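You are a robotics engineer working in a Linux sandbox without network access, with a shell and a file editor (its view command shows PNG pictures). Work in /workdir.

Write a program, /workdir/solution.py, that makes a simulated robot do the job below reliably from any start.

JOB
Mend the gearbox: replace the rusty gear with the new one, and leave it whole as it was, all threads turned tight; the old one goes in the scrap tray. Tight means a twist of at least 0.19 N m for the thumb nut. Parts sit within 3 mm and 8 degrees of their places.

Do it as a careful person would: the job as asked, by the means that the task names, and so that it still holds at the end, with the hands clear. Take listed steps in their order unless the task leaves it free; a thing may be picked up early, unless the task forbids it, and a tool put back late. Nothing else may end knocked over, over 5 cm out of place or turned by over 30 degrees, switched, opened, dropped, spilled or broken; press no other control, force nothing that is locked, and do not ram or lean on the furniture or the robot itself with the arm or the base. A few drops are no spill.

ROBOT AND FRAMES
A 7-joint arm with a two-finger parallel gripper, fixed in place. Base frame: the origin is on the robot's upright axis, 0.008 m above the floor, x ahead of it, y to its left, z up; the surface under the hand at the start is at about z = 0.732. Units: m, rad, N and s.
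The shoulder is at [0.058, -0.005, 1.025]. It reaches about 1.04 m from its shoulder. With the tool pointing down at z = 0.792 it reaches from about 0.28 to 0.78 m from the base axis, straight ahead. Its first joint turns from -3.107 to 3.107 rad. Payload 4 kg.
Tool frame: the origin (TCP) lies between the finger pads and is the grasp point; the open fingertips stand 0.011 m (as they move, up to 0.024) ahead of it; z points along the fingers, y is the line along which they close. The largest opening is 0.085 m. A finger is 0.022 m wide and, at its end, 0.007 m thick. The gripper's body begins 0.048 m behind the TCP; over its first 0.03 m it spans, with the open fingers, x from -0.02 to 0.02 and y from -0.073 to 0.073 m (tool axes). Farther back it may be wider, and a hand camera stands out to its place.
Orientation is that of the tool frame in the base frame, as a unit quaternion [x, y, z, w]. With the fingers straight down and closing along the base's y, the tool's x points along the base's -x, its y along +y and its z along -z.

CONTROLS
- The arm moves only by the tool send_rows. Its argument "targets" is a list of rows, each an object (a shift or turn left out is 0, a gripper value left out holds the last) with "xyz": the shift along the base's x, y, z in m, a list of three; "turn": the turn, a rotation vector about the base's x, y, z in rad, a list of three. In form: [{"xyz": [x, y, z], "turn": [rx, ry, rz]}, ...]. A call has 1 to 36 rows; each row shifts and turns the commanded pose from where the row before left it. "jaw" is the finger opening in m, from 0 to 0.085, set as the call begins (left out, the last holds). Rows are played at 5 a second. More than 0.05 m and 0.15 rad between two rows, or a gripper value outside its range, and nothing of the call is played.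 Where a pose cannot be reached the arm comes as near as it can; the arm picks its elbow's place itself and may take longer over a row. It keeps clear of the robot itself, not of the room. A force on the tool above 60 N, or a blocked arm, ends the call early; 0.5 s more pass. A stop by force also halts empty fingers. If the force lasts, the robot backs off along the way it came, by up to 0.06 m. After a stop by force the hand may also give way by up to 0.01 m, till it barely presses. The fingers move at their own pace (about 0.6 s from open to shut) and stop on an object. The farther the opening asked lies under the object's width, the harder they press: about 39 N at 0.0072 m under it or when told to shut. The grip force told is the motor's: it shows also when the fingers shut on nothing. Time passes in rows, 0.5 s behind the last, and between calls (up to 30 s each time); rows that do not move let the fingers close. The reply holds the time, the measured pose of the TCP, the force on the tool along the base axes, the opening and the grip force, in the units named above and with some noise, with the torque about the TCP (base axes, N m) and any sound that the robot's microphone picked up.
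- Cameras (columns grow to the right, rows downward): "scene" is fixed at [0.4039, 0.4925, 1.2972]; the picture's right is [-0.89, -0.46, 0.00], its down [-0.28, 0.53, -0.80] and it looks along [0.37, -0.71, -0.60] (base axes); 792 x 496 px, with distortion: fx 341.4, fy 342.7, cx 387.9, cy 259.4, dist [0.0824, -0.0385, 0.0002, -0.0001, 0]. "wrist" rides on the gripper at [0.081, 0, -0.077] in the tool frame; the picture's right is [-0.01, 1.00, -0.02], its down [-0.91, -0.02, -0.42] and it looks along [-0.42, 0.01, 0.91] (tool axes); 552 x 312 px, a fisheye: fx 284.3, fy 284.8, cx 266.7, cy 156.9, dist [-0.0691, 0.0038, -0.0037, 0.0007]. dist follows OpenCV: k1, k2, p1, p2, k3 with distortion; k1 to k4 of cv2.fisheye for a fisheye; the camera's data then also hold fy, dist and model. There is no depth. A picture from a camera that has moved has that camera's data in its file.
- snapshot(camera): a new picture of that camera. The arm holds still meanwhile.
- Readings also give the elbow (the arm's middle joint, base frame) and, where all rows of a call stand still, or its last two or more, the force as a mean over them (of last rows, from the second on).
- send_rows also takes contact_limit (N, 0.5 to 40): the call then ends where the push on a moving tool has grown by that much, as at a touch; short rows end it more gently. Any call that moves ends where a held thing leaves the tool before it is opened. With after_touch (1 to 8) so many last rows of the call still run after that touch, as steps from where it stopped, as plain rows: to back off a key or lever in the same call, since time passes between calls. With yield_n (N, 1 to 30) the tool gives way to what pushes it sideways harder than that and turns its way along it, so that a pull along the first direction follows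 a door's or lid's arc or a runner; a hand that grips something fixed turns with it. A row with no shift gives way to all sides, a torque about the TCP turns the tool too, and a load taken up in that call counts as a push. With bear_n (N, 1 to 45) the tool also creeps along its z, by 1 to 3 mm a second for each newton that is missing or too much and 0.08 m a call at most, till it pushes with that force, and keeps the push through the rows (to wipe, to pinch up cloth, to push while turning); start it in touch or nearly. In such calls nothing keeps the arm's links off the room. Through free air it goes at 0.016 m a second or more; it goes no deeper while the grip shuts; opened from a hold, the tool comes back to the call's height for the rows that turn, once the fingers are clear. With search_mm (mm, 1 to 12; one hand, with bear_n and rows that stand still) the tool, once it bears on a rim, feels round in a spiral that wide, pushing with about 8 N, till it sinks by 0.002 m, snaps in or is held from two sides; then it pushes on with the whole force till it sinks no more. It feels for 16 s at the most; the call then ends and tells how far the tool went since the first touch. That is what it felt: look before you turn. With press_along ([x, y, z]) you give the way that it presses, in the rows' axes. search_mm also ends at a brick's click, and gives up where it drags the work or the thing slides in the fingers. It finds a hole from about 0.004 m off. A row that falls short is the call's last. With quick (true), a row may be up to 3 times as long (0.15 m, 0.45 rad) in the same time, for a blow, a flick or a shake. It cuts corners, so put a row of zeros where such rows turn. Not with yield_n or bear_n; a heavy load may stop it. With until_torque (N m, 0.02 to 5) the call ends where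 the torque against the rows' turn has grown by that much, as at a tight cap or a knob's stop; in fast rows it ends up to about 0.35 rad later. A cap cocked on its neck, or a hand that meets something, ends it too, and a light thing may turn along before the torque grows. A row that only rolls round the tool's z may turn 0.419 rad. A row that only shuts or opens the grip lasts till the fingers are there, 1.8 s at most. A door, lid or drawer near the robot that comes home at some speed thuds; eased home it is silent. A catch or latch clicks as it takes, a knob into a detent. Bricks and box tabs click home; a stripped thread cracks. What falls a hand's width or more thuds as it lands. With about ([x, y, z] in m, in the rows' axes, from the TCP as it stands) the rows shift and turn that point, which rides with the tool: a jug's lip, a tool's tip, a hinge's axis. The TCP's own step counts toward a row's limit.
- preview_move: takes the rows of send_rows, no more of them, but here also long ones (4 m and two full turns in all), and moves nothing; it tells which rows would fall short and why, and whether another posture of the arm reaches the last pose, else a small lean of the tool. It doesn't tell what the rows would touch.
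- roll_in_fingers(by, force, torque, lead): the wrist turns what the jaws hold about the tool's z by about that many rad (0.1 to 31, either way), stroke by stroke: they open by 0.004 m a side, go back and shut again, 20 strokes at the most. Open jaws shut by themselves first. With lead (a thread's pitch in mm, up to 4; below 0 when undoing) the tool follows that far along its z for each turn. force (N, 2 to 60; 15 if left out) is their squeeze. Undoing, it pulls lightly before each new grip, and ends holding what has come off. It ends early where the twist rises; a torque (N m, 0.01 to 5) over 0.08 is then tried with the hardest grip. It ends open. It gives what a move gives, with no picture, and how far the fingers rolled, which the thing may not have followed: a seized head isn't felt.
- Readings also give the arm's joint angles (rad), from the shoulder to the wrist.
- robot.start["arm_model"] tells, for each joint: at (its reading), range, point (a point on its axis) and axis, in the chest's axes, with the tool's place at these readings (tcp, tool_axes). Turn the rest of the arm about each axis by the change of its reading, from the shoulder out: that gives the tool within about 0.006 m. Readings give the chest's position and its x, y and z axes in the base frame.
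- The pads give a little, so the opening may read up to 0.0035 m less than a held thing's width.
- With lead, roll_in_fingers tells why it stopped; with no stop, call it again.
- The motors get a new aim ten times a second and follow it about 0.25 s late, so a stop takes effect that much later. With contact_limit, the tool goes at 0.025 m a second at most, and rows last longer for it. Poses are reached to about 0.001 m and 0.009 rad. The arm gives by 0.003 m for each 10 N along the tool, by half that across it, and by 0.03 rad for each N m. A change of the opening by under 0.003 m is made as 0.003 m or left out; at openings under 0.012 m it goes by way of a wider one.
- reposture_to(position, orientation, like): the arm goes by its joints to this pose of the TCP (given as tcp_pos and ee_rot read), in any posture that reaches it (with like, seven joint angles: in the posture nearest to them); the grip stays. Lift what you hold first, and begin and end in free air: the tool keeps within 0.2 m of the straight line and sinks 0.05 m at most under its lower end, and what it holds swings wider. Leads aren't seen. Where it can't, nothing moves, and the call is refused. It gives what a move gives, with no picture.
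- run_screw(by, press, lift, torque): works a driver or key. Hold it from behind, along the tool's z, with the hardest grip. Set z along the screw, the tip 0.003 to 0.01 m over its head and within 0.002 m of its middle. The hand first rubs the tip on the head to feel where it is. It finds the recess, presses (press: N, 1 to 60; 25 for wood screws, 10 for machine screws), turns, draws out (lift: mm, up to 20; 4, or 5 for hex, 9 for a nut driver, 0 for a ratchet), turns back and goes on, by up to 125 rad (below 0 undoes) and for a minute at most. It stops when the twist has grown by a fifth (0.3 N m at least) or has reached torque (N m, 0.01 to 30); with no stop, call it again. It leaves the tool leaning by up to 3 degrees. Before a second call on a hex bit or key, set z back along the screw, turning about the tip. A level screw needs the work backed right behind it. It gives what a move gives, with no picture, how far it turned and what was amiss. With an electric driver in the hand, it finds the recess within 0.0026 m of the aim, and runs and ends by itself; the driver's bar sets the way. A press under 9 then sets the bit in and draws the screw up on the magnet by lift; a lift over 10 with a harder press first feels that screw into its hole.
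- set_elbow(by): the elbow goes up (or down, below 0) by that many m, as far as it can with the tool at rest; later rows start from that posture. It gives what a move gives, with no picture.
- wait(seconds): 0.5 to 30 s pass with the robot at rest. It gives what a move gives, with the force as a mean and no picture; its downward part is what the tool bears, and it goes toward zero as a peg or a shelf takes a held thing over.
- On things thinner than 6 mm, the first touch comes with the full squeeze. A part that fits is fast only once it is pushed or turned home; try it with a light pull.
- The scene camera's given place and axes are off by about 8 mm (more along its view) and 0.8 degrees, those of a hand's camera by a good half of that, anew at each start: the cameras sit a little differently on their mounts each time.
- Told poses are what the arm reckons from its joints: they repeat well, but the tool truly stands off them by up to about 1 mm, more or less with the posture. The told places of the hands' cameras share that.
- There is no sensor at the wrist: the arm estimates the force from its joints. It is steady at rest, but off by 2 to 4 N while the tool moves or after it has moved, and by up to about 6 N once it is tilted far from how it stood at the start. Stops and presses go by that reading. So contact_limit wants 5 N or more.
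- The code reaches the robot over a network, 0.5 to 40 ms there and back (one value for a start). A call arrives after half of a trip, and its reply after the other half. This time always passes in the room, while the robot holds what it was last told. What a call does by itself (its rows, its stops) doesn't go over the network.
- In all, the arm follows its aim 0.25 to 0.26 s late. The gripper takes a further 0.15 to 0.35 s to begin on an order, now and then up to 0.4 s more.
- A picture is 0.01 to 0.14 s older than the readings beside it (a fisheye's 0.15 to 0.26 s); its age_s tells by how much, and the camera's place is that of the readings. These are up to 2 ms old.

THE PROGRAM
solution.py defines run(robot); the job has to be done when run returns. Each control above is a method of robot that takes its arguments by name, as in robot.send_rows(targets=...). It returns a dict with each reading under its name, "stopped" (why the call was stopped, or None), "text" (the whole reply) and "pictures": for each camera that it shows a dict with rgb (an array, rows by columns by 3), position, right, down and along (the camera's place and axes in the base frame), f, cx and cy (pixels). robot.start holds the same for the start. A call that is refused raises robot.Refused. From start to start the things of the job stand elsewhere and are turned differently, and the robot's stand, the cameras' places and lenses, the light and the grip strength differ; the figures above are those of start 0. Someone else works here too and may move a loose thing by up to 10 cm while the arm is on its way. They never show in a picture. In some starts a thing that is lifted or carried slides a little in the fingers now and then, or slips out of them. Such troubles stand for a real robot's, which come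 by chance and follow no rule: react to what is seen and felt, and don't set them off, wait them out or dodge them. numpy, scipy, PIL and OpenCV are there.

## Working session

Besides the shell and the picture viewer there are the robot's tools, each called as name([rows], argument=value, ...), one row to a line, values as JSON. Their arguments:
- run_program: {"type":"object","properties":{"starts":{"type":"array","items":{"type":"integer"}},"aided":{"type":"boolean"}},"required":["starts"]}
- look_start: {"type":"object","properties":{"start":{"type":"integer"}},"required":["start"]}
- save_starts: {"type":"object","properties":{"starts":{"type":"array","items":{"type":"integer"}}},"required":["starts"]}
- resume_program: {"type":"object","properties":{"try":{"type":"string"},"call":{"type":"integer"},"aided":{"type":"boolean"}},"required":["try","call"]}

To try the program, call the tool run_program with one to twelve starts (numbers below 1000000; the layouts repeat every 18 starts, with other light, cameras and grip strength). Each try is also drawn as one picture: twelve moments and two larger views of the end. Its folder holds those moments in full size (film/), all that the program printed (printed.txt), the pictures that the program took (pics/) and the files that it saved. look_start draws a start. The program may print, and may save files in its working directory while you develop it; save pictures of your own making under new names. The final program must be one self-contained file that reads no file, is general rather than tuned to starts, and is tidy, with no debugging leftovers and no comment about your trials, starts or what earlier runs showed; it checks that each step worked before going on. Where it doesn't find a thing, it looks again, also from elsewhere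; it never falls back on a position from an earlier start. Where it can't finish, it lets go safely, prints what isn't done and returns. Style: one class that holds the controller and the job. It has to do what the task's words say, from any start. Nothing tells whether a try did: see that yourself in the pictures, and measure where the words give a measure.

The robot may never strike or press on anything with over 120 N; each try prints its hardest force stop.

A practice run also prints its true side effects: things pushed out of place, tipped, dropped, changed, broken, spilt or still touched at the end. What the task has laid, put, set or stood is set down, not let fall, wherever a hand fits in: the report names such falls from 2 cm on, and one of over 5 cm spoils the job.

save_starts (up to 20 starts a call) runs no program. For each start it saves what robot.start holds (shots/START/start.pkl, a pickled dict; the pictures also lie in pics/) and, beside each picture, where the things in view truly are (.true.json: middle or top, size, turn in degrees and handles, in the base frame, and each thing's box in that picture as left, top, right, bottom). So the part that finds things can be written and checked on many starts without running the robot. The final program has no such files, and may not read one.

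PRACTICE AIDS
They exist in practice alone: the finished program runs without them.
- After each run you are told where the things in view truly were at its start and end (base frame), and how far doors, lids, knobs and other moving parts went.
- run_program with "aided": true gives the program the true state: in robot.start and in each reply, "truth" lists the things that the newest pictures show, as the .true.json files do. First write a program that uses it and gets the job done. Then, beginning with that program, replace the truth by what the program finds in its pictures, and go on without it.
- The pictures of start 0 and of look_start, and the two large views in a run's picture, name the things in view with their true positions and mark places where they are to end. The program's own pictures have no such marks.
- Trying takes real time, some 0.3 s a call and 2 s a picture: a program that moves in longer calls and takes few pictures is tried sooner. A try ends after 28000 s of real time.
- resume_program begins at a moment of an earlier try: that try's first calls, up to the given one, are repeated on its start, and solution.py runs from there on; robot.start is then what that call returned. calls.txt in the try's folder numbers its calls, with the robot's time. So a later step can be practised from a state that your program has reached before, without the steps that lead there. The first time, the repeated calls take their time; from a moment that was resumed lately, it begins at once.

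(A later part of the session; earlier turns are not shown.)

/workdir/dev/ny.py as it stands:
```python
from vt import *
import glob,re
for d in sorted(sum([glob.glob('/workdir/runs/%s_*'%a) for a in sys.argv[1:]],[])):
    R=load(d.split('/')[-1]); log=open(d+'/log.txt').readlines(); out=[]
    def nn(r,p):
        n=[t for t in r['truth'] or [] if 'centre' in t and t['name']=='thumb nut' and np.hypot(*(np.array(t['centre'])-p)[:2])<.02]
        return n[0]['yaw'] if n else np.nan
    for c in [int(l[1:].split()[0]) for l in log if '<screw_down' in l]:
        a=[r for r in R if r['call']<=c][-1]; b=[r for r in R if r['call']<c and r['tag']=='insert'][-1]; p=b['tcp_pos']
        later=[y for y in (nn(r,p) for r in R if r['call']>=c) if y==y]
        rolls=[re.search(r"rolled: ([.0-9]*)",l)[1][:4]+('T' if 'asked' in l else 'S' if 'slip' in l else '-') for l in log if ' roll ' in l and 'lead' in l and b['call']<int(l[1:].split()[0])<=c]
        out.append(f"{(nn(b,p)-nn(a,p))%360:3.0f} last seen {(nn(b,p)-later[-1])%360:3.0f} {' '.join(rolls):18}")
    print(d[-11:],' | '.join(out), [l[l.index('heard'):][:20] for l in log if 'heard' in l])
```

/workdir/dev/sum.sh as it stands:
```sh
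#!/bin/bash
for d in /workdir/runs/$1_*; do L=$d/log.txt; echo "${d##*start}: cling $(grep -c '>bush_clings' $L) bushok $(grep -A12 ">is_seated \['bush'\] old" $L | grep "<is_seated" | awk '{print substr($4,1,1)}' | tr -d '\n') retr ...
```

```bash
cd /workdir; ls; ls dev; cd dev; python3 ny.py 053; ./sum.sh 053
```

```text
__pycache__
dev
pics
runs
shots
solution.py
src
start0
ba.pkl
ba.py
base.py
build.sh
bush.pkl
bz.py
cal.pkl
d1.py
d2.py
d3.py
data.py
dims.py
e1.py
e2.py
e3.py
e4.py
e5.py
e6.py
e7.py
ed.py
final_051.py
gear.pkl
gear2.pkl
gi.py
gset.pkl
hunts.pkl
j.py
job_016.py
job_026.py
job_033.py
job_034.py
job_039.py
job_046.py
job_047.py
job_051.py
k.py
k2.py
lg.sh
lk.py
m1.py
m10.py
m11.py
m2.py
m3.py
m4.py
m5.py
m6.py
m7.py
m8.py
m9.py
mem.py
mk_cal.py
mkb.py
mkg.py
mkset.py
mont.py
ny.py
og.py
og2.py
oset.pkl
ov.py
q.py
r.py
rcol.py
restore.py
s.py
show.py
sum.sh
t1.py
t10.py
t11.py
t12.py
t2.py
t3.py
t4.py
t5.py
t6.py
t65.py
t7.py
t8.py
t9.py
tail.py
tb.py
tb2.py
tb3.py
tg.py
tg2.py
tg3.py
tg4.py
th.py
th2.py
to1.py
tq.py
tv.sh
ty.py
v0.py
v3.py
vision_016.py
vision_026.py
vision_033.py
vision_034.py
vision_039.py
vision_051.py
vt.py
53_start157  25 last seen  25 8.11T              |  24 last seen  24 8.20T              []
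53_start158  22 last seen  22 3.82T              |  21 last seen  21 3.00T              []
53_start159  27 last seen  26 12.3T              |  23 last seen  23 7.95T              []
53_start160  24 last seen  24 8.30T              |  24 last seen  24 7.95T              []
53_start161  26 last seen  26 8.02T              |  24 last seen  24 7.95T              []
53_start164  []
53_start167  23 last seen  23 8.02T              |  24 last seen  24 7.87T              []
53_start168  23 last seen  23 12.2T              |  23 last seen  23 7.95T              []
53_start169  32 last seen  30 8.18T              |  25 last seen  25 7.97T              []
53_start173  28 last seen  25 8.30T              |  24 last seen  24 3.19T              []
53_start174  []
53_start200  24 last seen  24 8.02T              |  25 last seen  25 7.78T              []
157: cling 5 bushok T retry 2 hunt 0 notsq 2 search 1 mesh 0 liftF 1 seatF 0 tight T T 
158: cling 5 bushok FFFFFF retry 8 hunt 45 notsq 2 search 0 mesh 0 liftF 0 seatF 9 tight T T 
159: cling 1 bushok T retry 2 hunt 2 notsq 1 search 0 mesh 0 liftF 0 seatF 0 tight T T 
160: cling 1 bushok T retry 2 hunt 2 notsq 1 search 0 mesh 0 liftF 1 seatF 0 tight T T 
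161: cling 3 bushok T retry 1 hunt 0 notsq 1 search 3 mesh 0 liftF 0 seatF 0 tight T T 
164: cling 1 bushok  retry 1 hunt 1 notsq 0 search 0 mesh 0 liftF 0 seatF 0 tight 
167: cling 3 bushok T retry 1 hunt 0 notsq 1 search 0 mesh 0 liftF 1 seatF 0 tight T T 
168: cling 4 bushok T retry 6 hunt 3 notsq 5 search 1 mesh 0 liftF 0 seatF 0 tight T T 
169: cling 5 bushok T retry 2 hunt 2 notsq 1 search 1 mesh 1 liftF 0 seatF 0 tight T T 
173: cling 1 bushok T retry 3 hunt 2 notsq 1 search 0 mesh 0 liftF 0 seatF 0 tight T T 
174: cling 2 bushok FFFFFF retry 0 hunt 0 notsq 0 search 0 mesh 0 liftF 1 seatF 6 tight 
200: cling 4 bushok T retry 1 hunt 0 notsq 1 search 0 mesh 0 liftF 0 seatF 0 tight T T 
```

```bash
cd /workdir; sed -n 1,480p src/job.py
```

```text
# ---------------------------------------------------------------------------------------------------- the arm

SHOULDER = np.array([0.06, 0.0, 1.025])
WRIST = 0.31            # from the TCP back to the wrist joint
FULL_STRETCH = 0.731    # from the shoulder to the wrist joint, at most
EASY_STRETCH = 0.712
LEAN_OVER = 0.42        # how far the hand can lean with its camera going down, as it sets a part down
HAND_TO_TOOL = np.diag([-1.0, 1.0, -1.0])


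def stretch(hand):
    return np.linalg.norm(hand[..., :3, 3] + WRIST * hand[..., :3, 2] - SHOULDER, axis=-1)


def bearing(point):
    return math.atan2(point[1] - SHOULDER[1], point[0] - SHOULDER[0])


def roll_of(hand):
    """About where the arm's last joint stands for a pose of the hand."""
    return wrap(yaw_of(hand) - math.pi - bearing(hand[:3, 3]))


def hand_at(point, roll=0.0, lean=0.0):
    return frame(point, bearing(point) + math.pi + roll, lean)


def leaned_out(hand, pivot, limit=EASY_STRETCH):
    """The pose, with the fingers pointing away from the robot as far as the arm's length asks for."""
    axis = np.array([math.sin(bearing(pivot)), -math.cos(bearing(pivot)), 0])
    for lean in np.arange(0, 0.8, 0.02):
        pose = turned(hand, pivot, lean * axis)
        if stretch(pose) <= limit:
            break
    return pose


def drawn_in(hand, limit=FULL_STRETCH):
    """The pose, shifted towards the robot as far as the arm's length asks for."""
    wrist = hand[:3, 3] + WRIST * hand[:3, 2] - SHOULDER
    spare = math.sqrt(max(limit ** 2 - wrist[2] ** 2, 0)) / math.hypot(*wrist[:2])
    return frame([*(wrist[:2] * min(spare - 1, 0)), 0]) @ hand


def way(start, goal, step=0.04, ease=True):
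    """Poses from start to goal, one for each row, that keep the last joint off its ends and the elbow bent."""
    yaw = roll_of(goal) + bearing(goal[:3, 3]) - roll_of(start) - bearing(start[:3, 3])
    leans = [Rotation.from_matrix((frame(yaw=-yaw_of(p)) @ p)[:3, :3]) for p in (start, goal)]
    lean, shift = (leans[1] * leans[0].inv()).as_rotvec(), goal[:3, 3] - start[:3, 3]
    swing = WRIST * (np.linalg.norm(lean) + abs(yaw) * max(tilt_of(start), tilt_of(goal)))
    rows = max(np.linalg.norm(shift) / step + swing / 0.04, (abs(yaw) + np.linalg.norm(lean)) / 0.14)
    if rows < 1e-4:
        return []
    paces = np.ones(math.ceil(rows))
    if ease:
        paces = np.r_[0.3, 0.7, np.ones(max(0, math.ceil(rows - 2))), 0.7, 0.3]
    poses = []
    for share in np.cumsum(paces) / paces.sum():
        pose = frame(start[:3, 3] + share * shift, yaw_of(start) + share * yaw)
        pose[:3, :3] = pose[:3, :3] @ (Rotation.from_rotvec(share * lean) * leans[0]).as_matrix()
        poses.append(drawn_in(pose, max(stretch(start), stretch(goal), EASY_STRETCH)))
    return poses


def spin(start, angle):
    """Poses that only roll the hand, anticlockwise from above."""
    rows = math.ceil(abs(angle) / 0.39)
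    return [start @ frame(yaw=angle * (k + 1) / rows) for k in range(rows)]


def swaying(poses, radius):
    """The poses, shifted along a level spiral that closes in on the last one."""
    return [frame(placed(frame(yaw=k * math.pi / 4), np.array([radius * (1 - k / len(poses)), 0, 0]))) @ pose
            for k, pose in enumerate(poses, 1)]


def underside(grip):
    """Points on the fingers, the gripper's body and the camera, in the hand's frame, as it closes for a pinch."""
    shut, wide, tip = grip.width / 2 / MM + 2, grip.opening / 2 / MM, -fingertip(grip.width) / MM
    pad, link = np.linspace(-11.5, 11.5, 5), (-19, 0, 19)
    rows = [(pad, shut, tip), (pad, wide + 3, tip + 1), (pad, wide + 8, tip + 1), (pad[::4], wide + 2, tip + 15),
            (pad[::2], wide + 12, tip + 20), (pad[::4], wide + 2, tip + 32), (link, wide + 12, tip + 41),
            (link, wide + 32, tip + 45), (link, wide + 1, tip + 54), (link, 8, 48),
            ((-38, 38), 20, 65), ((-38, 38), 60, 65), ((-100, -70, 40), 20, 58), ((-50, 50), 30, 130)]
    return np.array([(x, side * y, z) for xs, y, z in rows for x in xs for side in (-1, 1)]) * MM


def slant_of(part, axis):
    """How far the hand has to lean back to bring upright a part whose axis is given in the hand's frame."""
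    if part is RUSTY_GEAR:
        axis = axis * np.copysign(1, axis[..., 2:])
    return wrap(np.arctan2(-axis[..., 0], axis[..., 2]) - 1) + 1


def plan_grip(part, pose, ground, yaw, missed):
    """The best pinch and pose of the hand on a loose part: clear of the ground, in reach, upright, at the yaw, and
    unlike the poses that have missed it."""
    angles = np.array(list(itertools.product(np.radians(range(-180, 180, 6)), np.arange(-11, 13) * 0.06,
                                             np.arange(-2, 3) * 0.15)))
    turns = np.tile(np.eye(4), (len(angles), 1, 1))
    turns[:, :3, :3] = Rotation.from_euler('ZYX', angles + [yaw, 0, 0]).as_matrix()
    twist, lean, sideways = angles.T
    roll, slant = wrap(yaw + twist - math.pi - bearing(pose[:3, 3])), slant_of(part, pose[:3, 2] @ turns[:, :3, :3])
    awkward = (0.05 * abs(twist) + 0.3 * (abs(twist) > 0.05) + np.maximum(lean, -1.5 * lean) + 2 * abs(sideways)
               + 20 * np.maximum(abs(roll) - 2.8, 0))
    to_right = 0.5 * abs(slant) + 2.5 * abs(slant - slant.clip(-LEAN_OVER, part.lean))
    options = []
    for grip in part.pinches if pose[2, 2] > -0.5 else part.pinches[-1:]:
        along = abs(turns[:, :3, 1] @ pose[:3, :3] @ (UP if grip.across is None else grip.across)).clip(0, 1)
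        askew = np.arcsin(along) if grip.across is None else np.arccos(along)
        price = (awkward + 3 * askew + (0.2 if grip.across is UP else to_right) + (grip is not part.pinches[0]))
        for aside, back in itertools.product((0, -3, 3, -6, 6), (0, 1, 2, 3.5, 5, 7)) if askew.min() < 0.6 else ():
            hands = frame(placed(pose, grip.at)) @ turns[askew < 0.6] @ frame((aside * MM, 0, grip.back + back * MM))
            points = placed_each(hands, underside(grip))
            sunk = ground(points) + 0.5 * MM - points[..., 2]
            if grip.across is None and pose[2, 2] > 0.3:
                local = placed(np.linalg.inv(pose), points)
                sunk = np.maximum(sunk, part.summit(local) - local[..., 2])
            bite = (fingertip(grip.width) - grip.back) / MM - back
            cost = (price[askew < 0.6] + 0.01 * abs(aside) + 0.03 * back + 0.1 * max(2 - bite, 0) ** 2
                    + 0.5 * sunk.max(1).clip(0) / MM + 0.3 * (stretch(hands) - EASY_STRETCH).clip(0) / MM)
            for miss in missed:
                cost += 2 * np.exp(-(((hands - miss) / [0.5, 0.5, 0.5, 0.03]) ** 2).sum((1, 2)))
            options.append((cost.min(), grip, hands[cost.argmin()]))
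    return min(options, key=lambda option: option[0], default=(0, None, None))[1:]


# ---------------------------------------------------------------------------------------------------- the job

NUTS = ('first nut', 'second nut')
THINGS = {NUTS[0]: NUT, NUTS[1]: NUT, 'cover': COVER, 'rod': ROD, 'old gear': RUSTY_GEAR, 'new gear': GEAR,
          'bush': BUSH, 'washer': WASHER, 'tray': TRAY}
# Where the parts sit in the case, and how far above that they are clear of their pins.
SEATS = {name: frame(np.array(at) * MM) for name, at in {
    NUTS[0]: (*STUDS[0], 45.8), NUTS[1]: (*STUDS[1], 45.8), 'cover': (0, 0, 42.5), 'rod': (-14, 0, 27),
    'old gear': (-20, 0, 19), 'new gear': (-20, 0, 19), 'bush': (-20, 0, 19), 'washer': (-20, 0, 16)}.items()}
ENTRY = {NUTS[0]: 0.019, NUTS[1]: 0.019, 'cover': 0.023, 'rod': 0.017, 'new gear': 0.026, 'bush': 0.025,
         'washer': 0.028}
ROUND = (*NUTS, 'bush', 'washer')
NOMINAL_TABLE = 0.735
CLEARANCE = 0.072       # above the table, over everything on the case
PITCH = 1 * MM
THREAD = 6.5 * MM       # how far a nut runs on its thread
STROKE = 4.6            # rad that one grip turns a nut
TIGHTEN = 0.35          # N m
NIP = 0.7               # rad that the fingers turn on beyond that


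class GearboxMender:
    def __init__(self, robot):
        self.robot = robot
        self.reading = robot.start
        self.aim = self.hand
        self.mount = np.eye(4)
        self.case = None
        self.table = NOMINAL_TABLE
        self.at = {}                # where each loose thing was last seen
        self.astray = set()         # loose parts that may lie any way up
        self.colours = {}           # samples of each part's colour
        self.missed = []            # poses in which the hand has reached for a part in vain
        self.fitted = set(SEATS) - {'new gear'}
        self.held, self.in_hand, self.grip = None, None, NUT.pinches[0]
        self.grid, self.bare = None, None

    # ------------------------------------------------------------------------------------------ moving

    @property
    def hand(self):
        pose = frame(self.reading['tcp_pos'])
        pose[:3, :3] = Rotation.from_quat(self.reading['ee_rot']).as_matrix() @ HAND_TO_TOOL
        return pose

    @property
    def width(self):
        return self.reading['grip_width']

    def note(self, reading):
        """Keeps a reply, and notices when the held part is gone."""
        self.reading = reading
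        if self.held and (self.width < 0.006 or 'left the tool' in (reading['stopped'] or '')):
            name, self.held = self.held, None
            self.at[name] = frame([*(self.hand @ self.in_hand)[:2, 3], self.table], yaw_of(self.hand @ self.in_hand))
            self.astray.add(name)
            self.aim = self.hand
            raise InterruptedError(f'the {name} slipped out of the fingers')

    def play(self, poses, **options):
        """Sends the hand through the poses. Returns why it stopped early, or None."""
        for first in range(0, len(poses), 36):
            rows = []
            for pose in poses[first:first + 36]:
                turn = Rotation.from_matrix(pose[:3, :3] @ self.aim[:3, :3].T).as_rotvec()
                rows.append({'xyz': (pose[:3, 3] - self.aim[:3, 3]).round(7).tolist(), 'turn': turn.round(7).tolist()})
                self.aim = pose
            self.note(self.robot.send_rows(targets=rows, **options))
            stopped = self.reading['stopped'] or ('out of reach' if 'out of reach' in self.reading['text'] else None)
            if stopped and "row's line" in stopped:
                self.aim = raised(self.aim, self.hand[2, 3] - self.aim[2, 3])
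            elif stopped and 'hold nothing' not in stopped or 'bear_n' in options:
                self.aim = self.hand
            if stopped:
                return stopped
        return None

    def move(self, *goals, step=0.04, **options):
        """Through free air, by way of the goals. Returns whether the hand arrived."""
        poses = [self.aim]
        for goal in goals:
            poses += way(poses[-1], goal, step)
        stopped = self.play(poses[1:] + poses[-1:], **options) or ''
        drift, miss = offset(self.aim, self.hand), offset(poses[-1], self.hand)
        far_off = np.linalg.norm(drift[:3]) > 1.5 * MM or np.linalg.norm(drift[3:]) > 0.02
        self.aim = self.aim @ nudge(drift * (1 if far_off else 0.2))
        if 'passed its limit' in stopped or 'blocked' in stopped:
            raise InterruptedError('the arm met something')
        return np.linalg.norm(miss[:3]) < 0.01 and np.linalg.norm(miss[3:]) < 0.1

    def lift(self, height, step=0.004, pull=9):
        """Draws what the fingers hold straight up, and puts it back if it holds fast. Returns whether it came."""
        start = self.aim
        rows = way(start, drawn_in(raised(start, height)), step)
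        if self.play(rows + rows[-1:], contact_limit=pull) or self.hand[2, 3] < self.aim[2, 3] - 3.5 * MM:
            self.play(way(self.aim, start, step, False) + [start])
            return False
        return True

    def roll_to(self, goal, **options):
        """Lets the fingers move, then shifts the hand to the goal's place and rolls it round to the goal."""
        angle = roll_of(goal) - roll_of(self.aim)
        there = goal @ frame(yaw=-angle)
        self.play([self.aim] + way(self.aim, there, ease=False) + spin(there, angle), **options)

    def hangs(self, hand):
        """How far the held part reaches below the TCP with the hand at a pose."""
        return hand[2, 3] - placed(hand @ self.in_hand, THINGS[self.held].hull)[:, 2].min()

    def travel(self, goal, **options):
        """Up, over everything on the table, and down to the goal; from a fresh posture if the arm is contorted."""
        joints = self.reading['joint angles']
        for contorted in (abs(joints[2]) > 1.4 or joints[5] < 0 and tilt_of(goal) < 0.5, True):
            if contorted:
                self.unfold()
            safe = self.table + CLEARANCE + (max(self.hangs(self.aim), self.hangs(goal)) if self.held else 0.03)
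            over = [drawn_in(raised(p, safe - p[2, 3])) for p in (self.aim, goal) if p[2, 3] < safe - MM]
            if self.move(*over, goal, step=0.03 if self.held else 0.045, **options) or contorted:
                return

    def lower(self, goal, beyond=0.0):
        """Straight down to the goal and a little beyond, ending at a touch. Returns the height left to go."""
        slow = raised(goal, min(0.008, max(0.0, self.aim[2, 3] - goal[2, 3])))
        self.play(way(self.aim, slow, 0.004, False) + way(slow, raised(goal, -beyond), 0.0015, False) or [goal],
                  contact_limit=6)
        return self.hand[2, 3] - goal[2, 3]

    def straighten_elbow(self):
        if abs(self.reading['joint angles'][2]) > 0.5:
            self.note(self.robot.set_elbow(by=0.2))
            self.aim = self.hand

    def unfold(self):
        """Into the posture from which the hand can roll freely both ways, if the arm finds a way there."""
        rise = SHOULDER[2] + 0.035 - self.aim[2, 3]
        if rise > 0.05:
            self.move(drawn_in(raised(self.aim, 0.06)), drawn_in(raised(self.aim, rise), 0.62))
        for distance in (0.5, 0.45, 0.55, 0.4):
            pose = hand_at(SHOULDER + [distance, 0, 0.035])
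            quaternion = Rotation.from_matrix(pose[:3, :3] @ HAND_TO_TOOL).as_quat()
            try:
                self.note(self.robot.reposture_to(position=pose[:3, 3].tolist(), orientation=quaternion.tolist(),
                                                  like=[0, 0.7, 0, 1.6, 0, 0.8, 0]))
                self.aim = self.hand
                return
            except self.robot.Refused:
                self.straighten_elbow()
                self.move(pose)

    # ------------------------------------------------------------------------------------------ seeing

    def look(self):
        return make_view(self.robot.snapshot(camera='wrist')['pictures']['wrist'], self.hand, self.width)

    def look_at(self, point, height, roll=0.0):
        pose = raised(hand_at(point, roll), height)
        if stretch(pose) > EASY_STRETCH:
            pose = leaned_out(raised(hand_at(point), height), point)
        self.travel(drawn_in(pose), **({} if self.held else {'jaw': 0.085}))
        return self.look()

    def bodies(self, but=None):
        """The things that can hide others, with their poses."""
        poses = {**self.at, **{name: self.case @ SEATS[name] for name in self.fitted}}
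        if self.held:
            poses[self.held] = self.hand @ self.in_hand
        return [(THINGS[name], pose) for name, pose in poses.items() if name != but] + \
            ([] if but == 'case' else [(OPEN_CASE, self.case)])

    def fit_case(self, views, guess, known_to):
        shut = 'cover' in self.fitted
        others = [body for body in self.bodies('case') if not (shut and body[0] is COVER)]
        return fit(SHUT_CASE if shut else OPEN_CASE, views, self.mount, guess, known_to, others)

    def case_in(self, view):
        """The case's pose as this picture has it, which shares the arm's small errors at this posture."""
        found = self.fit_case([view], self.case, spread(1.5, 0.7, 0.03, 0.4))
        if found.quality < 0.3 or apart(found.pose, self.case) > 3 * MM:
            raise InterruptedError('the gearbox is not where it was')
        return found.pose if found.quality > 0.5 else self.case

    def follow_case(self):
        """Finds the case again, as it may have been shifted."""
        views = [self.look_at(self.case[:3, 3], 0.19, roll) for roll in (-1.0, 1.0)]
        part, turns = SHUT_CASE if 'cover' in self.fitted else OPEN_CASE, yaw_of(self.case) + np.arange(-0.8, 0.8, 0.05)
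        guesses = [self.case, *sweep(part, views, self.mount, self.case[:3, 3], 0.15, 0.0025, turns, count=2)]
        best = best_of(self.fit_case(views, guess, spread(4, 0.01, 0.01, 4)) for guess in guesses)
        if best.quality > 0.6:
            self.case = best.pose

    def survey(self, bearings, distance):
        self.unfold()
        views, leans = [], [0.05, 0.65]
        for angle in bearings:
            for lean in leans:
                point = SHOULDER + [distance * math.cos(angle), distance * math.sin(angle), 0.035]
                self.move(hand_at(point, lean=lean), step=0.045, jaw=0.085)
                views.append(self.look())
            leans.reverse()
        return views

    def find_case(self, views):
        """Finds the case, and on it the camera's mount and the table's height."""
        for guess in sweep(SHUT_CASE, views, self.mount, np.array([0.55, 0.1, NOMINAL_TABLE]), 0.5, 0.004, count=2):
            over = drawn_in(raised(guess, 0.19), EASY_STRETCH)[:3, 3]
            close = []
            for roll in (-0.7, -2.2, 0.8, 2.3):
                self.move(hand_at(over, roll), step=0.045)
                close.append(self.look())
            found = calibrate(close, guess)
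            if found.quality < 0.6:
                continue
            flat = placed(found.pose, np.array([46 * MM, -6 * MM, SHUT_CASE.face + fingertip(0)]))
            above = frame(flat, yaw_of(found.pose) + self.side(found.pose))
            self.move(drawn_in(raised(above, 0.06)), raised(above, 0.025), jaw=0.008)
            error = self.feel_down(above, 0.02)
            self.move(raised(above, error + 0.03))
            unmoved = fit(SHUT_CASE, [self.look()], found.mount, found.pose, spread(1.5, 1.5, 0.03, 0.4)).quality > 0.5
            if abs(error) > 0.018 or not unmoved:
                continue
            mount = np.linalg.inv(close[0].eye) @ raised(close[0].eye @ found.mount, error)
            found = fit(SHUT_CASE, close, mount, raised(found.pose, error), spread(5, 0.01, 0.01, 2),
                        mount_spread=MOUNT_SPREAD)
            self.case, self.mount, self.table = found.pose, found.mount, found.pose[2, 3]
            return True
        return False

    def feel_down(self, goal, beyond):
        """Slowly down till the hand touches something. Returns how far above the goal that was."""
        self.play(way(self.aim, raised(goal, -beyond), 0.002, False), contact_limit=6)
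        return self.hand[2, 3] - goal[2, 3]

    def find_everything(self):
        views = []
        for bearings, distance in (((-0.3, 0.2, 0.7), 0.5), ((1.0, 0.45, -0.05, -0.6), 0.42), ((-0.5, 0.0, 0.5), 0.5)):
            latest = self.survey(bearings, distance)
            views = latest if self.case is None else views + latest
            if self.case is None and not self.find_case(views):
                continue
            self.grid, self.bare = bare_table(views, self.mount, self.case[:3, 3], 0.45, 0.005)
            for name, foot, cell in (('tray', 0, 0.004), ('new gear', 0.007, 0.0025)):
                if name in self.at:
                    continue
                for guess in sweep(THINGS[name], views, self.mount, self.case[:3, 3] + foot * UP, 0.5, cell, count=3):
                    if stretch(hand_at(guess[:3, 3], lean=0.6)) < FULL_STRETCH and apart(guess, self.case) > 0.08:
                        self.at[name] = guess
                        if self.sight(name, self.look_at(guess[:3, 3], 0.15)):
                            break
                        del self.at[name]
            if 'tray' in self.at and 'new gear' in self.at:
                return
        raise RuntimeError('the gearbox, the new gear or the scrap tray is not to be seen')

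    def ground(self, name):
        return relief(self.bodies(name), np.array([*self.at[name][:2, 3], self.table]))

    def sight(self, name, view, enough=0.65):
        """Looks for a loose thing in a picture, first where it was last seen. Notes its pose if it is there."""
        part, last, others = THINGS[name], self.at[name], self.bodies(name)

        def near(guesses):
            fits = (resting(part, [view], self.mount, guess, others, self.table) for guess in guesses)
            return best_of(f for f in fits if has_room(part, f.pose, others, self.table - 2 * MM))

        best = near([last])
        if best.quality < 0.8:
            cell = 0.002 if part in (TRAY, COVER) else 0.001
            best = best_of([best, near(sweep(part, [view], self.mount, last[:3, 3], 0.13, cell, count=4))])
        found = best.quality > (enough if apart(best.pose, last) < 8 * MM else 0.65 if part is TRAY else 0.72)
        if found:
            self.at[name] = best.pose
            self.learn_colours(name, view, best.pose)
        return found

    def learn_colours(self, name, view, pose):
        if name not in self.colours:
            shown = visible(THINGS[name], view, self.mount, pose, self.bodies(name))
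            pixels = project(view, self.mount, placed(pose, THINGS[name].core[shown]))
            self.colours[name] = sample(view.rgb, pixels[None])

    def hunt(self, name, view):
        """Looks from all sides for a part that may lie any way up, and on anything. Returns the best fit."""
        part, last, others, seat = THINGS[name], self.at[name], self.bodies(name), self.case @ SEATS[name]
        over = drawn_in(frame([*last[:2, 3], self.table + 0.16]), EASY_STRETCH)[:3, 3]
        views = [view]
        for roll in (-2.0, 2.0):
            self.travel(hand_at(over, roll))
            views.append(self.look())
        for view in views:
            view.like = likeness(view, self.colours.get(name, self.colours[NUTS[0]]))
            for twin in (placed(pose, body.hull) for body, pose in others if body is part):
                cv2.fillConvexPoly(view.like, cv2.convexHull(project(view, self.mount, twin).astype(np.int32)), 0)

        def judge(guess, tilt):
            found = fit(part, views, self.mount, guess, spread(2, 2, tilt, 5), others, least=0.3)
            colour = coloured(part, views, self.mount, found.pose[None])[0] / part.vivid
            if part is RUSTY_GEAR and apart(found.pose, seat) < 2.5 * MM:       # the bush fills its clearest edge
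                found.quality += 0.15
            found.quality *= min(1, colour) * has_room(part, found.pose, others, self.table)
            return found

        guesses = [last, seat, *tumbled(part, views, self.mount, last, self.ground(name)),
                   *sweep(part, views, self.mount, np.array([*last[:2, 3], self.table]), 0.15, 0.0015, count=2)]
        best, middle = best_of(judge(guess, 3) for guess in guesses), part.pinches[0].at
        about = frame(placed(best.pose, middle), math.atan2(best.pose[1, 0], best.pose[0, 0]))
        level = best_of(judge(about @ nudge([0, 0, 0, flip, 0, 0]) @ frame(-middle), 0.05) for flip in (0, math.pi))
        if level.quality > best.quality - 0.04:
            best = level
        if part in (ROD, BUSH, WASHER) and best.pose[2, 2] < 0:
            best.pose = best.pose @ nudge([0, 0, part.hull[:, 2].max(), math.pi, 0, 0])
        return Record(pose=best.pose, quality=best.quality, views=views)

    def locate(self, name, roll=0.0):
        """Looks for a loose thing from above, and further round if it has gone. Returns pictures of it."""
        last, best = self.at[name], Record(quality=0)
        for x, y in ((0, 0), (-0.14, 0), (-0.02, 0.17), (-0.02, -0.17), (-0.15, -0.25), (-0.15, 0.25)):
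            self.at[name] = frame((x, y, 0)) @ last
            view = self.look_at(self.at[name][:3, 3], 0.15, 0.0 if x or y or name in self.astray else roll)
            if name not in self.astray and self.sight(name, view):
                return [view]
            found = best if name == 'tray' else self.hunt(name, view)
            if found.quality > max(0.4, best.quality) and apart(found.pose, found.views[-1].hand) > 0.05:
                self.at[name] = found.pose
                found = self.hunt(name, self.look_at(found.pose[:3, 3], 0.15))
            best = best_of([best, found])
            if best.quality > 0.65:
                break
        self.at[name] = best.pose if best.quality > 0.5 else last
        if best.quality <= 0.5:
            raise RuntimeError(f'the {name} is not to be seen')
        self.astray.discard(name)
        return best.views

    def see_held(self, view):
        """Measures how the held part lies between the fingers."""
        part, expected, others = THINGS[self.held], view.hand @ self.in_hand, self.bodies(self.held)
        best = fit(part, [view], self.mount, expected, spread(1.5, 0.3, 0.3, 3), others)
        middle = placed(expected, self.grip.at)
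        slides = [frame(view.hand[:3, :3] @ [x, 0, z]) @ turned(expected, middle, lean * view.hand[:3, 1])
                  for x in np.arange(-8, 9, 1.0) * MM for z in np.arange(-8, 4, 1.5) * MM
                  for lean in np.radians(np.arange(-40, 41, 4))]
        likeliest = slides[agreement(part, [view], self.mount, np.array(slides), 1.2).argmax()]
        guesses = [likeliest] + [turned(expected, middle, math.pi * view.hand[:3, 1])] * (part is NUT)
        slid = best_of(fit(part, [view], self.mount, guess, spread(2, 2, 3, 3), others) for guess in guesses)
        if slid.quality > best.quality + 0.12:
            best = slid
        if best.quality > 0.35:
            self.in_hand = np.linalg.inv(view.hand) @ best.pose
        return best.quality > 0.35

    # ------------------------------------------------------------------------------------------ handling
```

```bash
cd /workdir; sed -n 480,960p src/job.py
```

```text
    # ------------------------------------------------------------------------------------------ handling

    @staticmethod
    def side(pose):
        """Which way round the hand goes on a part that has to be gripped across its y."""
        return 0.0 if abs(roll_of(frame(pose[:3, 3], yaw_of(pose)))) < 2.7 else math.pi

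    def grip_on(self, name):
        """A pinch and the hand's pose for it: as the part's seat needs them if that can be done, else as it can."""
        part, pose = THINGS[name], self.case @ SEATS[name] if name in self.fitted else self.at[name]
        yaw = yaw_of(hand_at(pose[:3, 3])) if name in ROUND else yaw_of(pose) + self.side(self.case)
        if name in self.fitted:
            return part.pinches[0], frame(placed(pose, part.pinches[0].tcp), yaw - (STROKE / 2 if name in NUTS else 0))
        return plan_grip(part, pose, self.ground(name), yaw, self.missed)

    def reach_for(self, name, views):
        """Brings the open fingers round a part. Returns its pose, or None if that failed."""
        part, (grip, hand) = THINGS[name], self.grip_on(name)
        if grip is None:
            return None
        self.grip = grip
        self.missed.append(hand)
        self.travel(drawn_in(raised(hand, 0.028)), jaw=grip.opening)
        self.straighten_elbow()
        view, others = self.look(), self.bodies(name)
        if name in self.fitted:
            pose, seat = self.case @ SEATS[name], self.case_in(view) @ SEATS[name]
            heights, unsure = ((0, THREAD / 2, THREAD), 3) if part is NUT else ((0,), 0.1)
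            found = best_of(fit(part, [view], self.mount, raised(seat, height), spread(0.3, unsure, 0.05, 0.3), others)
                            for height in heights)
            spun = best_of(fit(part, [view], self.mount, seat @ frame(yaw=turn), spread(0.3, 0.1, 0.05, 8), others)
                           for turn in part.turns if part is RUSTY_GEAR)
            found = spun if spun.quality > found.quality + 0.12 else found
        else:
            pose = self.at[name]
            found = resting(part, views + [view], self.mount, pose, others, self.table)
            found = fit(part, [view], self.mount, found.pose, spread(1.5, 0.1, 0.1, 3), others)
        if found.quality > 0.4:
            self.learn_colours(name, view, found.pose)
        elif visible(part, view, self.mount, found.pose, others).sum() > 25:
            return None
        hand = found.pose @ np.linalg.inv(pose) @ hand
        self.move(drawn_in(raised(hand, 0.02)))
        if self.lower(hand, 6 * MM if part in (GEAR, WASHER) else 0.0) > 3.5 * MM:
            self.move(drawn_in(raised(hand, 0.028)))
            return None
        return found.pose

    def take(self, name, pose):
        """Notes that the shut fingers hold a part that lay at the pose; they have centred and aligned it."""
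        if name == 'new gear' and pose[:3, 2] @ self.hand[:3, 2] > 0.8:     # the fingertips rest on its face
            tips = placed(np.linalg.inv(pose) @ self.hand, underside(self.grip))
            gap = (tips[:, 2] - GEAR.summit(tips)).min()
            pose = pose @ frame(gap * UP) if abs(gap) < 6 * MM else pose
        in_hand = np.linalg.inv(self.hand) @ pose
        middle = placed(in_hand, self.grip.at)
        axis = in_hand[:3, :3] @ (UP if self.grip.across is None else self.grip.across)
        aligned = axis * ([1, 0, 1] if self.grip.across is None else [0, 1, 0])
        turn = np.cross(axis, aligned / np.linalg.norm(aligned))
        self.held, self.in_hand = name, frame((0, -middle[1], 0)) @ turned(in_hand, middle, turn)
        self.fitted.discard(name)
        self.at.pop(name, None)
        self.missed.clear()

    def pick(self, name):
        """Grips a part and lifts it clear. Returns whether it is held."""
        views, seat = [], self.case @ SEATS[name]
        if self.held == name:
            return True
        if name not in self.fitted:
            views = self.locate(name, 0.0 if name in (*ROUND, *self.astray) else roll_of(self.grip_on(name)[1]))
            if name in NUTS and apart(self.at[name], seat) < 2.5 * MM:
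                self.fitted.add(name)
        pose = self.reach_for(name, views)
        if pose is not None:
            self.play([self.aim], jaw=0.0)
            if abs(self.width - self.grip.width) > 3.5 * MM:
                self.let_go()
            elif name in NUTS and name in self.fitted:
                self.unscrew(name, pose[2, 3] - seat[2, 3])
            else:
                self.take(name, pose)
                if name == 'old gear' and apart(pose, seat) < 3 * MM and pose[2, 3] < seat[2, 3] + 0.01:
                    self.draw_off_shaft(raised(self.aim, seat[2, 3] - pose[2, 3]))
                elif not self.lift(0.028):
                    self.at[name] = pose
                    self.let_go()
        if not self.held and name not in self.fitted:
            self.astray.add(name)
        elif len(self.missed) > 2:
            self.missed.clear()
            self.lose(name)
        return self.held == name

    def bush_clings(self):
        """Whether the bush's brass shows in the held gear's bore, on the side where a sunken bush is hidden."""
        view = self.look()
        self.see_held(view)
        bore, hub = arc(0, np.arange(2.5, 8, 0.5), 17.9, -yaw_of(self.in_hand), 0.8), arc(15, (2, 4), 17.9, 0, 2.5)
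        return brassy(view, self.mount, view.hand @ self.in_hand, bore, hub) > 0.08

    def bush_shows(self, view, pose):
        """Whether the far side of the bush's rim, seen aslant, stands out as brass against the case's floor."""
        away = pose[:3, 3] - view.eye[:3, 3]
        rim, floor = arc(0, [5.3], 20, 0, 0.5), [(5.3, y, 20) for y in (-10, -8, 8, 10)]
        return brassy(view, self.mount, frame(pose[:3, 3], math.atan2(away[1], away[0])), rim, floor) > 0.5

    def draw_off_shaft(self, seated):
        """Lifts the rusty gear so that the washer and the bush stay behind; seated is the hand's pose on it at home.

        The washer clings to the gear for a while and carries the bush, so the gear is swayed till both sink back. The
        bush can also wedge in the end of the bore, from which rocking frees it while the shaft still guides it.
        """
        if not self.lift(seated[2, 3] + 0.011 - self.aim[2, 3]):
            raise RuntimeError('the rusty gear holds fast')
        lifted = self.aim
        for k, sway in enumerate(np.tile([0, 1, 0, 1.5], 9) * MM):
            if not self.bush_clings():
                break
            easing = min(k // 6, 3) * 0.5 * MM * np.array([math.cos(2.4 * k), math.sin(2.4 * k), 0])
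            self.play(swaying([frame(easing) @ lifted] * 24, sway))
        else:
            raise RuntimeError('the bush sticks in the rusty gear')
        free, clear = raised(seated, 0.024), raised(seated, 0.05)
        aside = min((clear @ frame((0, y, 0.012)) for y in (-0.075, 0.075)), key=stretch)
        mouth = placed(free @ self.in_hand, 2 * MM * UP)
        self.move(free, step=0.004)
        for swing in (0.07, 0.08, 0.1, 0.08, 0.1, 0.12):
            self.play([turned(free, mouth, swing * (1 - k / 18) * math.sin(k * math.pi / 3) * axis)
                       for axis in np.eye(3)[:2] for k in range(1, 19)])
            self.move(drawn_in(clear), step=0.008)
            self.move(drawn_in(raised(clear, 0.012)), drawn_in(aside), step=0.02)
            if self.is_seated('bush', self.look()):
                return
            self.move(drawn_in(raised(clear, 0.012)), drawn_in(clear), step=0.02)
            if self.lower(free) > 2 * MM:
                break
        self.move(drawn_in(clear), step=0.008)

    def let_go(self):
        self.held = None
        self.play([self.aim], jaw=max(self.grip.opening, min(self.width + 0.005, 0.085)))
        self.move(drawn_in(raised(self.aim, 0.03)), step=0.015)

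    def free_spot(self, room, inward):
        """The bare place nearest the case that has so much room, in reach with the wrist so far inward of it."""
        free = self.bare.astype(np.uint8)
        cell = self.grid[0, 1, 0] - self.grid[0, 0, 0]
        for body, pose in self.bodies(self.held):
            cells = (placed(pose, body.points) - self.grid[0, 0])[:, :2] / cell
            cv2.fillConvexPoly(free, cv2.convexHull(cells.round().astype(np.int32)), 0)
        lack = np.maximum(room - cv2.distanceTransform(free, cv2.DIST_L2, 5) * cell, 0)
        out = np.linalg.norm((self.grid - SHOULDER)[..., :2], axis=-1)
        nearest = 0.33 + 0.7 * max(inward, 0)
        farthest = np.clip(np.linalg.norm((self.case[:3, 3] - SHOULDER)[:2]), nearest + 0.08, 0.64 + min(inward, 0))
        unreached = abs(out - out.clip(nearest, farthest))
        cost = np.linalg.norm(self.grid - self.case[:3, 3], axis=-1) + 20 * lack + 5 * unreached
        return self.grid[np.unravel_index(cost.argmin(), cost.shape)]

    def righting_lean(self):
        """The lean of the hand that brings the held part as nearly upright as may be."""
        part = THINGS[self.held]
        return 0.0 if self.grip.across is UP else np.clip(slant_of(part, self.in_hand[:3, 2]), -LEAN_OVER, part.lean)

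    def hand_for(self, spot, roll):
        """The hand's pose that sets the held part on a spot; one held by its faces is leant so that it lies down."""
        hand = hand_at(spot, roll, self.righting_lean()) @ nudge([0, 0, 0, 0.45 * round(self.in_hand[1, 2]), 0, 0])
        fingers = hand[2, 3] - placed(hand, underside(self.grip))[:, 2].min()
        return frame([*(spot - (hand @ self.in_hand)[:3, 3])[:2], max(self.hangs(hand), fingers)]) @ hand

    def park(self):
        """Sets the held part down on the table, turned so that it can be gripped again."""
        name, part = self.held, THINGS[self.held]
        for _ in range(5):
            lean, roll = self.righting_lean(), roll_of(self.hand)
            if lean > 0.5:
                spot = self.free_spot(max(part.room, 0.09), WRIST * math.sin(lean) * math.cos(0.7))
                roll = math.copysign(0.7, bearing(spot) - bearing(self.case[:3, 3]))
            else:
                regrip = 0.0 if name in ROUND else wrap(roll + yaw_of(self.in_hand) + self.side(self.case))
                roll = np.clip(roll + np.clip(regrip, -2.4, 2.4) - regrip, -2.8, 2.8)
                spot = self.free_spot(part.room, WRIST * math.sin(lean) * math.cos(roll))
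            self.travel(raised(self.hand_for(spot, roll), 0.022))
            self.see_held(self.look())
            goal = self.hand_for(spot, roll)
            self.move(raised(goal, 0.014))
            if self.lower(goal, 0.006) < 0.008 and self.reading['stopped']:
                self.at[name] = self.hand @ self.in_hand
                if tilt_of(self.at[name]) > 0.35:
                    self.astray.add(name)
                else:
                    self.at[name] = frame(spot, yaw_of(self.at[name]))
                self.let_go()
                return
            self.bare &= np.linalg.norm(self.grid - spot, axis=-1) > 0.03
        raise RuntimeError(f'there is no free place for the {name}')

    def scrap(self):
        """Sets the held gear down in the tray."""
        roll = roll_of(self.hand)

        def in_tray():
            spot = self.at['tray'][:3, 3] + 4 * MM * UP
            inward = np.array([-math.cos(bearing(spot)), -math.sin(bearing(spot)), 0])
            hand = self.hand_for(spot, roll)
            shift = np.clip(stretch(hand) - EASY_STRETCH, 0, 0.01) * inward
            return leaned_out(frame(shift) @ hand, spot + shift + 0.027 * inward)

        for _ in range(4):
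            self.travel(drawn_in(raised(in_tray(), 0.055)))
            view, last = self.look(), self.at['tray']
            self.see_held(view)
            if not self.sight('tray', view):
                self.locate('tray')
            if apart(last, self.at['tray']) < 0.01:
                self.move(raised(in_tray(), 0.035))
                if self.lower(in_tray(), 0.005) < 0.01:
                    pose, floor = self.hand @ self.in_hand, self.at['tray'][2, 3] + TRAY.face
                    self.at['old gear'] = pose if tilt_of(pose) > 0.9 else frame([*pose[:2, 3], floor], yaw_of(pose))
                    self.let_go()
                    return
        raise RuntimeError('the old gear could not be set into the tray')

    def held_square(self):
        """Whether the held part lies in the fingers as the case needs it."""
        yaw = -yaw_of(self.in_hand) if self.held in ROUND else self.side(self.case)
        off = offset(np.linalg.inv(frame(THINGS[self.held].pinches[0].tcp, yaw)), self.in_hand)
        return abs(off[:3]).max() < 3 * MM and np.linalg.norm(off[3:5]) < 0.045 and abs(off[5]) < 0.15

    def over_seat(self, case):
        """The upright hand's pose that brings the held part to its seat."""
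        seat, in_hand = case @ SEATS[self.held], frame(self.in_hand[:3, 3], yaw_of(self.in_hand))
        yaw = yaw_of(hand_at(seat[:3, 3]) @ in_hand) if self.held in ROUND else yaw_of(seat)
        return frame(seat[:3, 3], yaw) @ np.linalg.inv(in_hand)

    def insert(self):
        """Lowers the held part over its pins. Returns whether it went home; it is still held."""
        name, entry = self.held, ENTRY[self.held]
        short = THREAD if name in NUTS else 0.0
        high = max(entry, CLEARANCE - SEATS[name][2, 3] - 0.004)
        self.travel(drawn_in(raised(self.over_seat(self.case), high)))
        self.straighten_elbow()
        for attempt in range(5):
            view = self.look()
            if not self.see_held(view) or not self.held_square():
                return False
            goal = self.over_seat(self.case_in(view))
            self.move(raised(goal, entry), step=0.008)
            if attempt == 0 and high > entry + 0.005:
                continue
            goal = raised(goal, short)
            gap = self.lower(goal, 0.002)
            if gap > 2 * MM and not (name == 'new gear' and gap < 0.012):
                self.play([self.aim] * 3, bear_n=8, search_mm=3)
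                gap = self.lower(raised(self.aim, goal[2, 3] - self.aim[2, 3]), 0.002)
            if name == 'new gear' and 2 * MM < gap < 0.012:
                bore = (self.hand @ self.in_hand)[:3, 3]
                meshing = [turned(self.aim, bore, 0.08 * math.sin(k * math.pi / 8) * UP) for k in range(33)]
                self.play(swaying(meshing, MM), bear_n=4)
                gap = self.lower(raised(self.aim, goal[2, 3] - self.aim[2, 3]), 0.002)
            if gap < 2 * MM:
                return True
            self.move(raised(self.aim, goal[2, 3] - short + entry - self.aim[2, 3]), step=0.005)
        return False

    def lose(self, name):
        """Notes that a part is not on its seat, but somewhere about."""
        self.fitted.discard(name)
        self.astray.add(name)
        self.at[name] = self.case @ SEATS[name]

    def is_seated(self, name, view):
        part, seat, others = THINGS[name], self.case_in(view) @ SEATS[name], self.bodies(name)
        found = best_of(fit(part, [view], self.mount, seat @ frame(yaw=turn), spread(0.7, 2, 1, 4), others)
                        for turn in ((0, -TOOTH, TOOTH) if part is GEAR else (0,)))
        off = offset(seat, found.pose)
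        return (found.quality > (0.3 if part is BUSH else 0.45)
                and max(math.hypot(*off[:2]), off[2]) < 2.5 * MM and abs(off[5]) < math.radians(5)
                and (part is not BUSH or self.bush_shows(view, found.pose)))

    # ------------------------------------------------------------------------------------------ nuts

    def unscrew(self, name, height):
        """Turns the gripped nut, which stands so far up its thread, off it stroke by stroke. Ends holding it."""
        foot = self.aim[:3, 3] - height * UP
        for _ in range(16):
            height = min(height + PITCH * STROKE / (2 * math.pi), THREAD + MM)
            self.roll_to(hand_at(foot + height * UP, STROKE / 2), jaw=0.0)
            if abs(self.width - self.grip.width) > 2.5 * MM:
                self.let_go()
                self.lose(name)
                return
            if height > THREAD:
                self.take(name, self.hand @ frame(-self.grip.tcp))
                if self.lift(0.016, step=0.002, pull=6):
                    return
                self.held = None
                self.fitted.add(name)
            self.roll_to(hand_at(foot + height * UP, -STROKE / 2), jaw=self.grip.opening)
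        raise RuntimeError(f'the {name} does not come off')

    def nut_height(self, name, expected):
        """How far a nut on its stud is above its seat, and its pose."""
        view = self.look()
        seat = self.case_in(view) @ SEATS[name]
        found = fit(NUT, [view], self.mount, raised(seat, expected), spread(0.15, 3, 0.05, 1), self.bodies(name))
        return found.pose[2, 3] - seat[2, 3], found.pose

    def tighten(self, point):
        """Turns the nut at the point till its twist stops the hand, then nips it up till the fingers slip, since a
        jolt can pass for the twist. Returns whether the twist was enough."""
        self.move(hand_at(point))
        for _ in range(4):
            self.note(self.robot.roll_in_fingers(by=16, lead=PITCH / MM, torque=TIGHTEN))
            self.aim, stop = self.hand, self.reading['stopped'] or ''
            centred = frame(point, yaw_of(self.aim))
            self.play([self.aim, centred] + spin(centred, wrap(-roll_of(centred) - 1) + 1), jaw=self.grip.opening)
            self.move(hand_at(point))
            slipped_at = re.search(r'about ([\d.]+) N m', stop)
            if 'torque asked for' in stop or slipped_at and float(slipped_at[1]) > 0.25:
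                self.play([self.aim @ frame(yaw=-angle) for angle in np.linspace(0, NIP, 11)], jaw=0.0)
                return True
        return False

    def screw_down(self, name):
        """Runs the held nut down its stud and tightens it. Returns whether it is tight on the cover."""
        self.roll_to(hand_at(self.aim[:3, 3] - 1.5 * MM * UP, -STROKE / 2))
        height = THREAD
        for _ in range(14):
            self.roll_to(hand_at(self.aim[:3, 3] + MM * UP, STROKE / 2), jaw=self.grip.opening)
            self.play([self.aim])
            height, pose = self.nut_height(name, height)
            start = hand_at(placed(pose, self.grip.tcp), STROKE / 2)
            self.move(start)
            if height < 1.5 * MM:
                break
            self.roll_to(hand_at(start[:3, 3] - 1.5 * MM * UP, -STROKE / 2), jaw=0.0)
        else:
            raise RuntimeError(f'the {name} does not run down its thread')
        tight = self.tighten(start[:3, 3])
        self.let_go()
        return tight and self.nut_height(name, 0)[0] < 3 * MM

    # ------------------------------------------------------------------------------------------ the steps

    def persist(self, step):
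        """Repeats a step until it says that it is done; a part that slips out is fetched again."""
        for attempt in range(14):
            try:
                if attempt and self.case is not None:
                    self.move(drawn_in(raised(self.aim, 0.03)), step=0.015)
                    self.follow_case()
                if step():
                    return
            except (InterruptedError, self.robot.Refused) as trouble:
                print(trouble)
                self.aim = self.hand
        raise RuntimeError('a step failed too often')

    def take_off(self, name):
        if not self.pick(name):
            return False
        self.park()
        return name not in self.astray and self.sight(name, self.look(), 0.5)

    def discard_old_gear(self):
        if self.pick('old gear'):
            self.scrap()
            in_tray = np.linalg.inv(self.at['tray']) @ self.at['old gear']
            try:
                view = self.locate('tray')[0]
                self.at['old gear'] = self.at['tray'] @ in_tray
                if not self.sight('old gear', view, 0.5):
                    self.locate('old gear')
            except RuntimeError as trouble:
                print(f'{trouble}, but the old gear was felt to rest in the tray')
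        if 'old gear' in self.fitted:
            return False
        return abs(offset(self.at['tray'], self.at['old gear'])[:3]).max() < 0.03

    def check_shaft(self):
        """Sees that the washer and the bush have stayed on the shaft; what has not is put on again later."""
        missing, shaft = self.fitted & {'washer', 'bush'}, (self.case @ SEATS['bush'])[:3, 3]
        for roll in (1.5, -1.5, 2.5):
            if missing:
                self.travel(drawn_in(hand_at(shaft, roll) @ frame((-0.02, 0, 0.085))), jaw=0.085)
                view = self.look()
                missing = {name for name in missing if not self.is_seated(name, view)}
        for name in missing:
            self.lose(name)
        return 'washer' in self.fitted or 'bush' not in self.fitted or self.take_off('bush')

    def put_on(self, name):
        if name in self.fitted:
            return True
        if not self.pick(name):
            if name in self.fitted:
                self.lose(name)
            return False
        if not (self.held_square() and self.insert()):
            self.park()
            return False
        self.held, done = None, False
        self.fitted.add(name)
        try:
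            if name in NUTS:
                done = self.screw_down(name)
            else:
                self.let_go()
                done = self.is_seated(name, self.look())
        finally:
            if not done:
                self.lose(name)
        return done

    def steps(self):
        yield 'find the gearbox, the new gear and the tray', lambda: self.find_everything() or True
        for name in (*NUTS, 'cover', 'rod'):
            yield f'take the {name} off', lambda name=name: self.take_off(name)
        yield 'put the rusty gear in the scrap tray', self.discard_old_gear
        yield 'check the washer and the bush', self.check_shaft
        for name in ('washer', 'bush', 'new gear', 'rod', 'cover', *NUTS):
            yield f'have the {name} on', lambda name=name: self.put_on(name)

    def stand_clear(self):
        self.held = None
        self.play([self.aim], jaw=min(self.width + 0.006, 0.085))
        self.travel(drawn_in(frame([*self.aim[:2, 3], self.table + 0.22], yaw_of(self.aim)), 0.62))

    def mend(self):
        to_do = list(self.steps())
        try:
            while to_do:
                self.persist(to_do[0][1])
                to_do.pop(0)
            print('The gearbox is mended.')
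        except RuntimeError as trouble:
            print(f'stopped: {trouble}. Not done:', '; '.join(words for words, _ in to_do))
        for finish in (self.park, self.stand_clear) if self.held else (self.stand_clear,):
            try:
                finish()
            except (InterruptedError, RuntimeError, self.robot.Refused) as trouble:
                print(trouble)
                self.aim = self.hand


def run(robot):
    GearboxMender(robot).mend()
```

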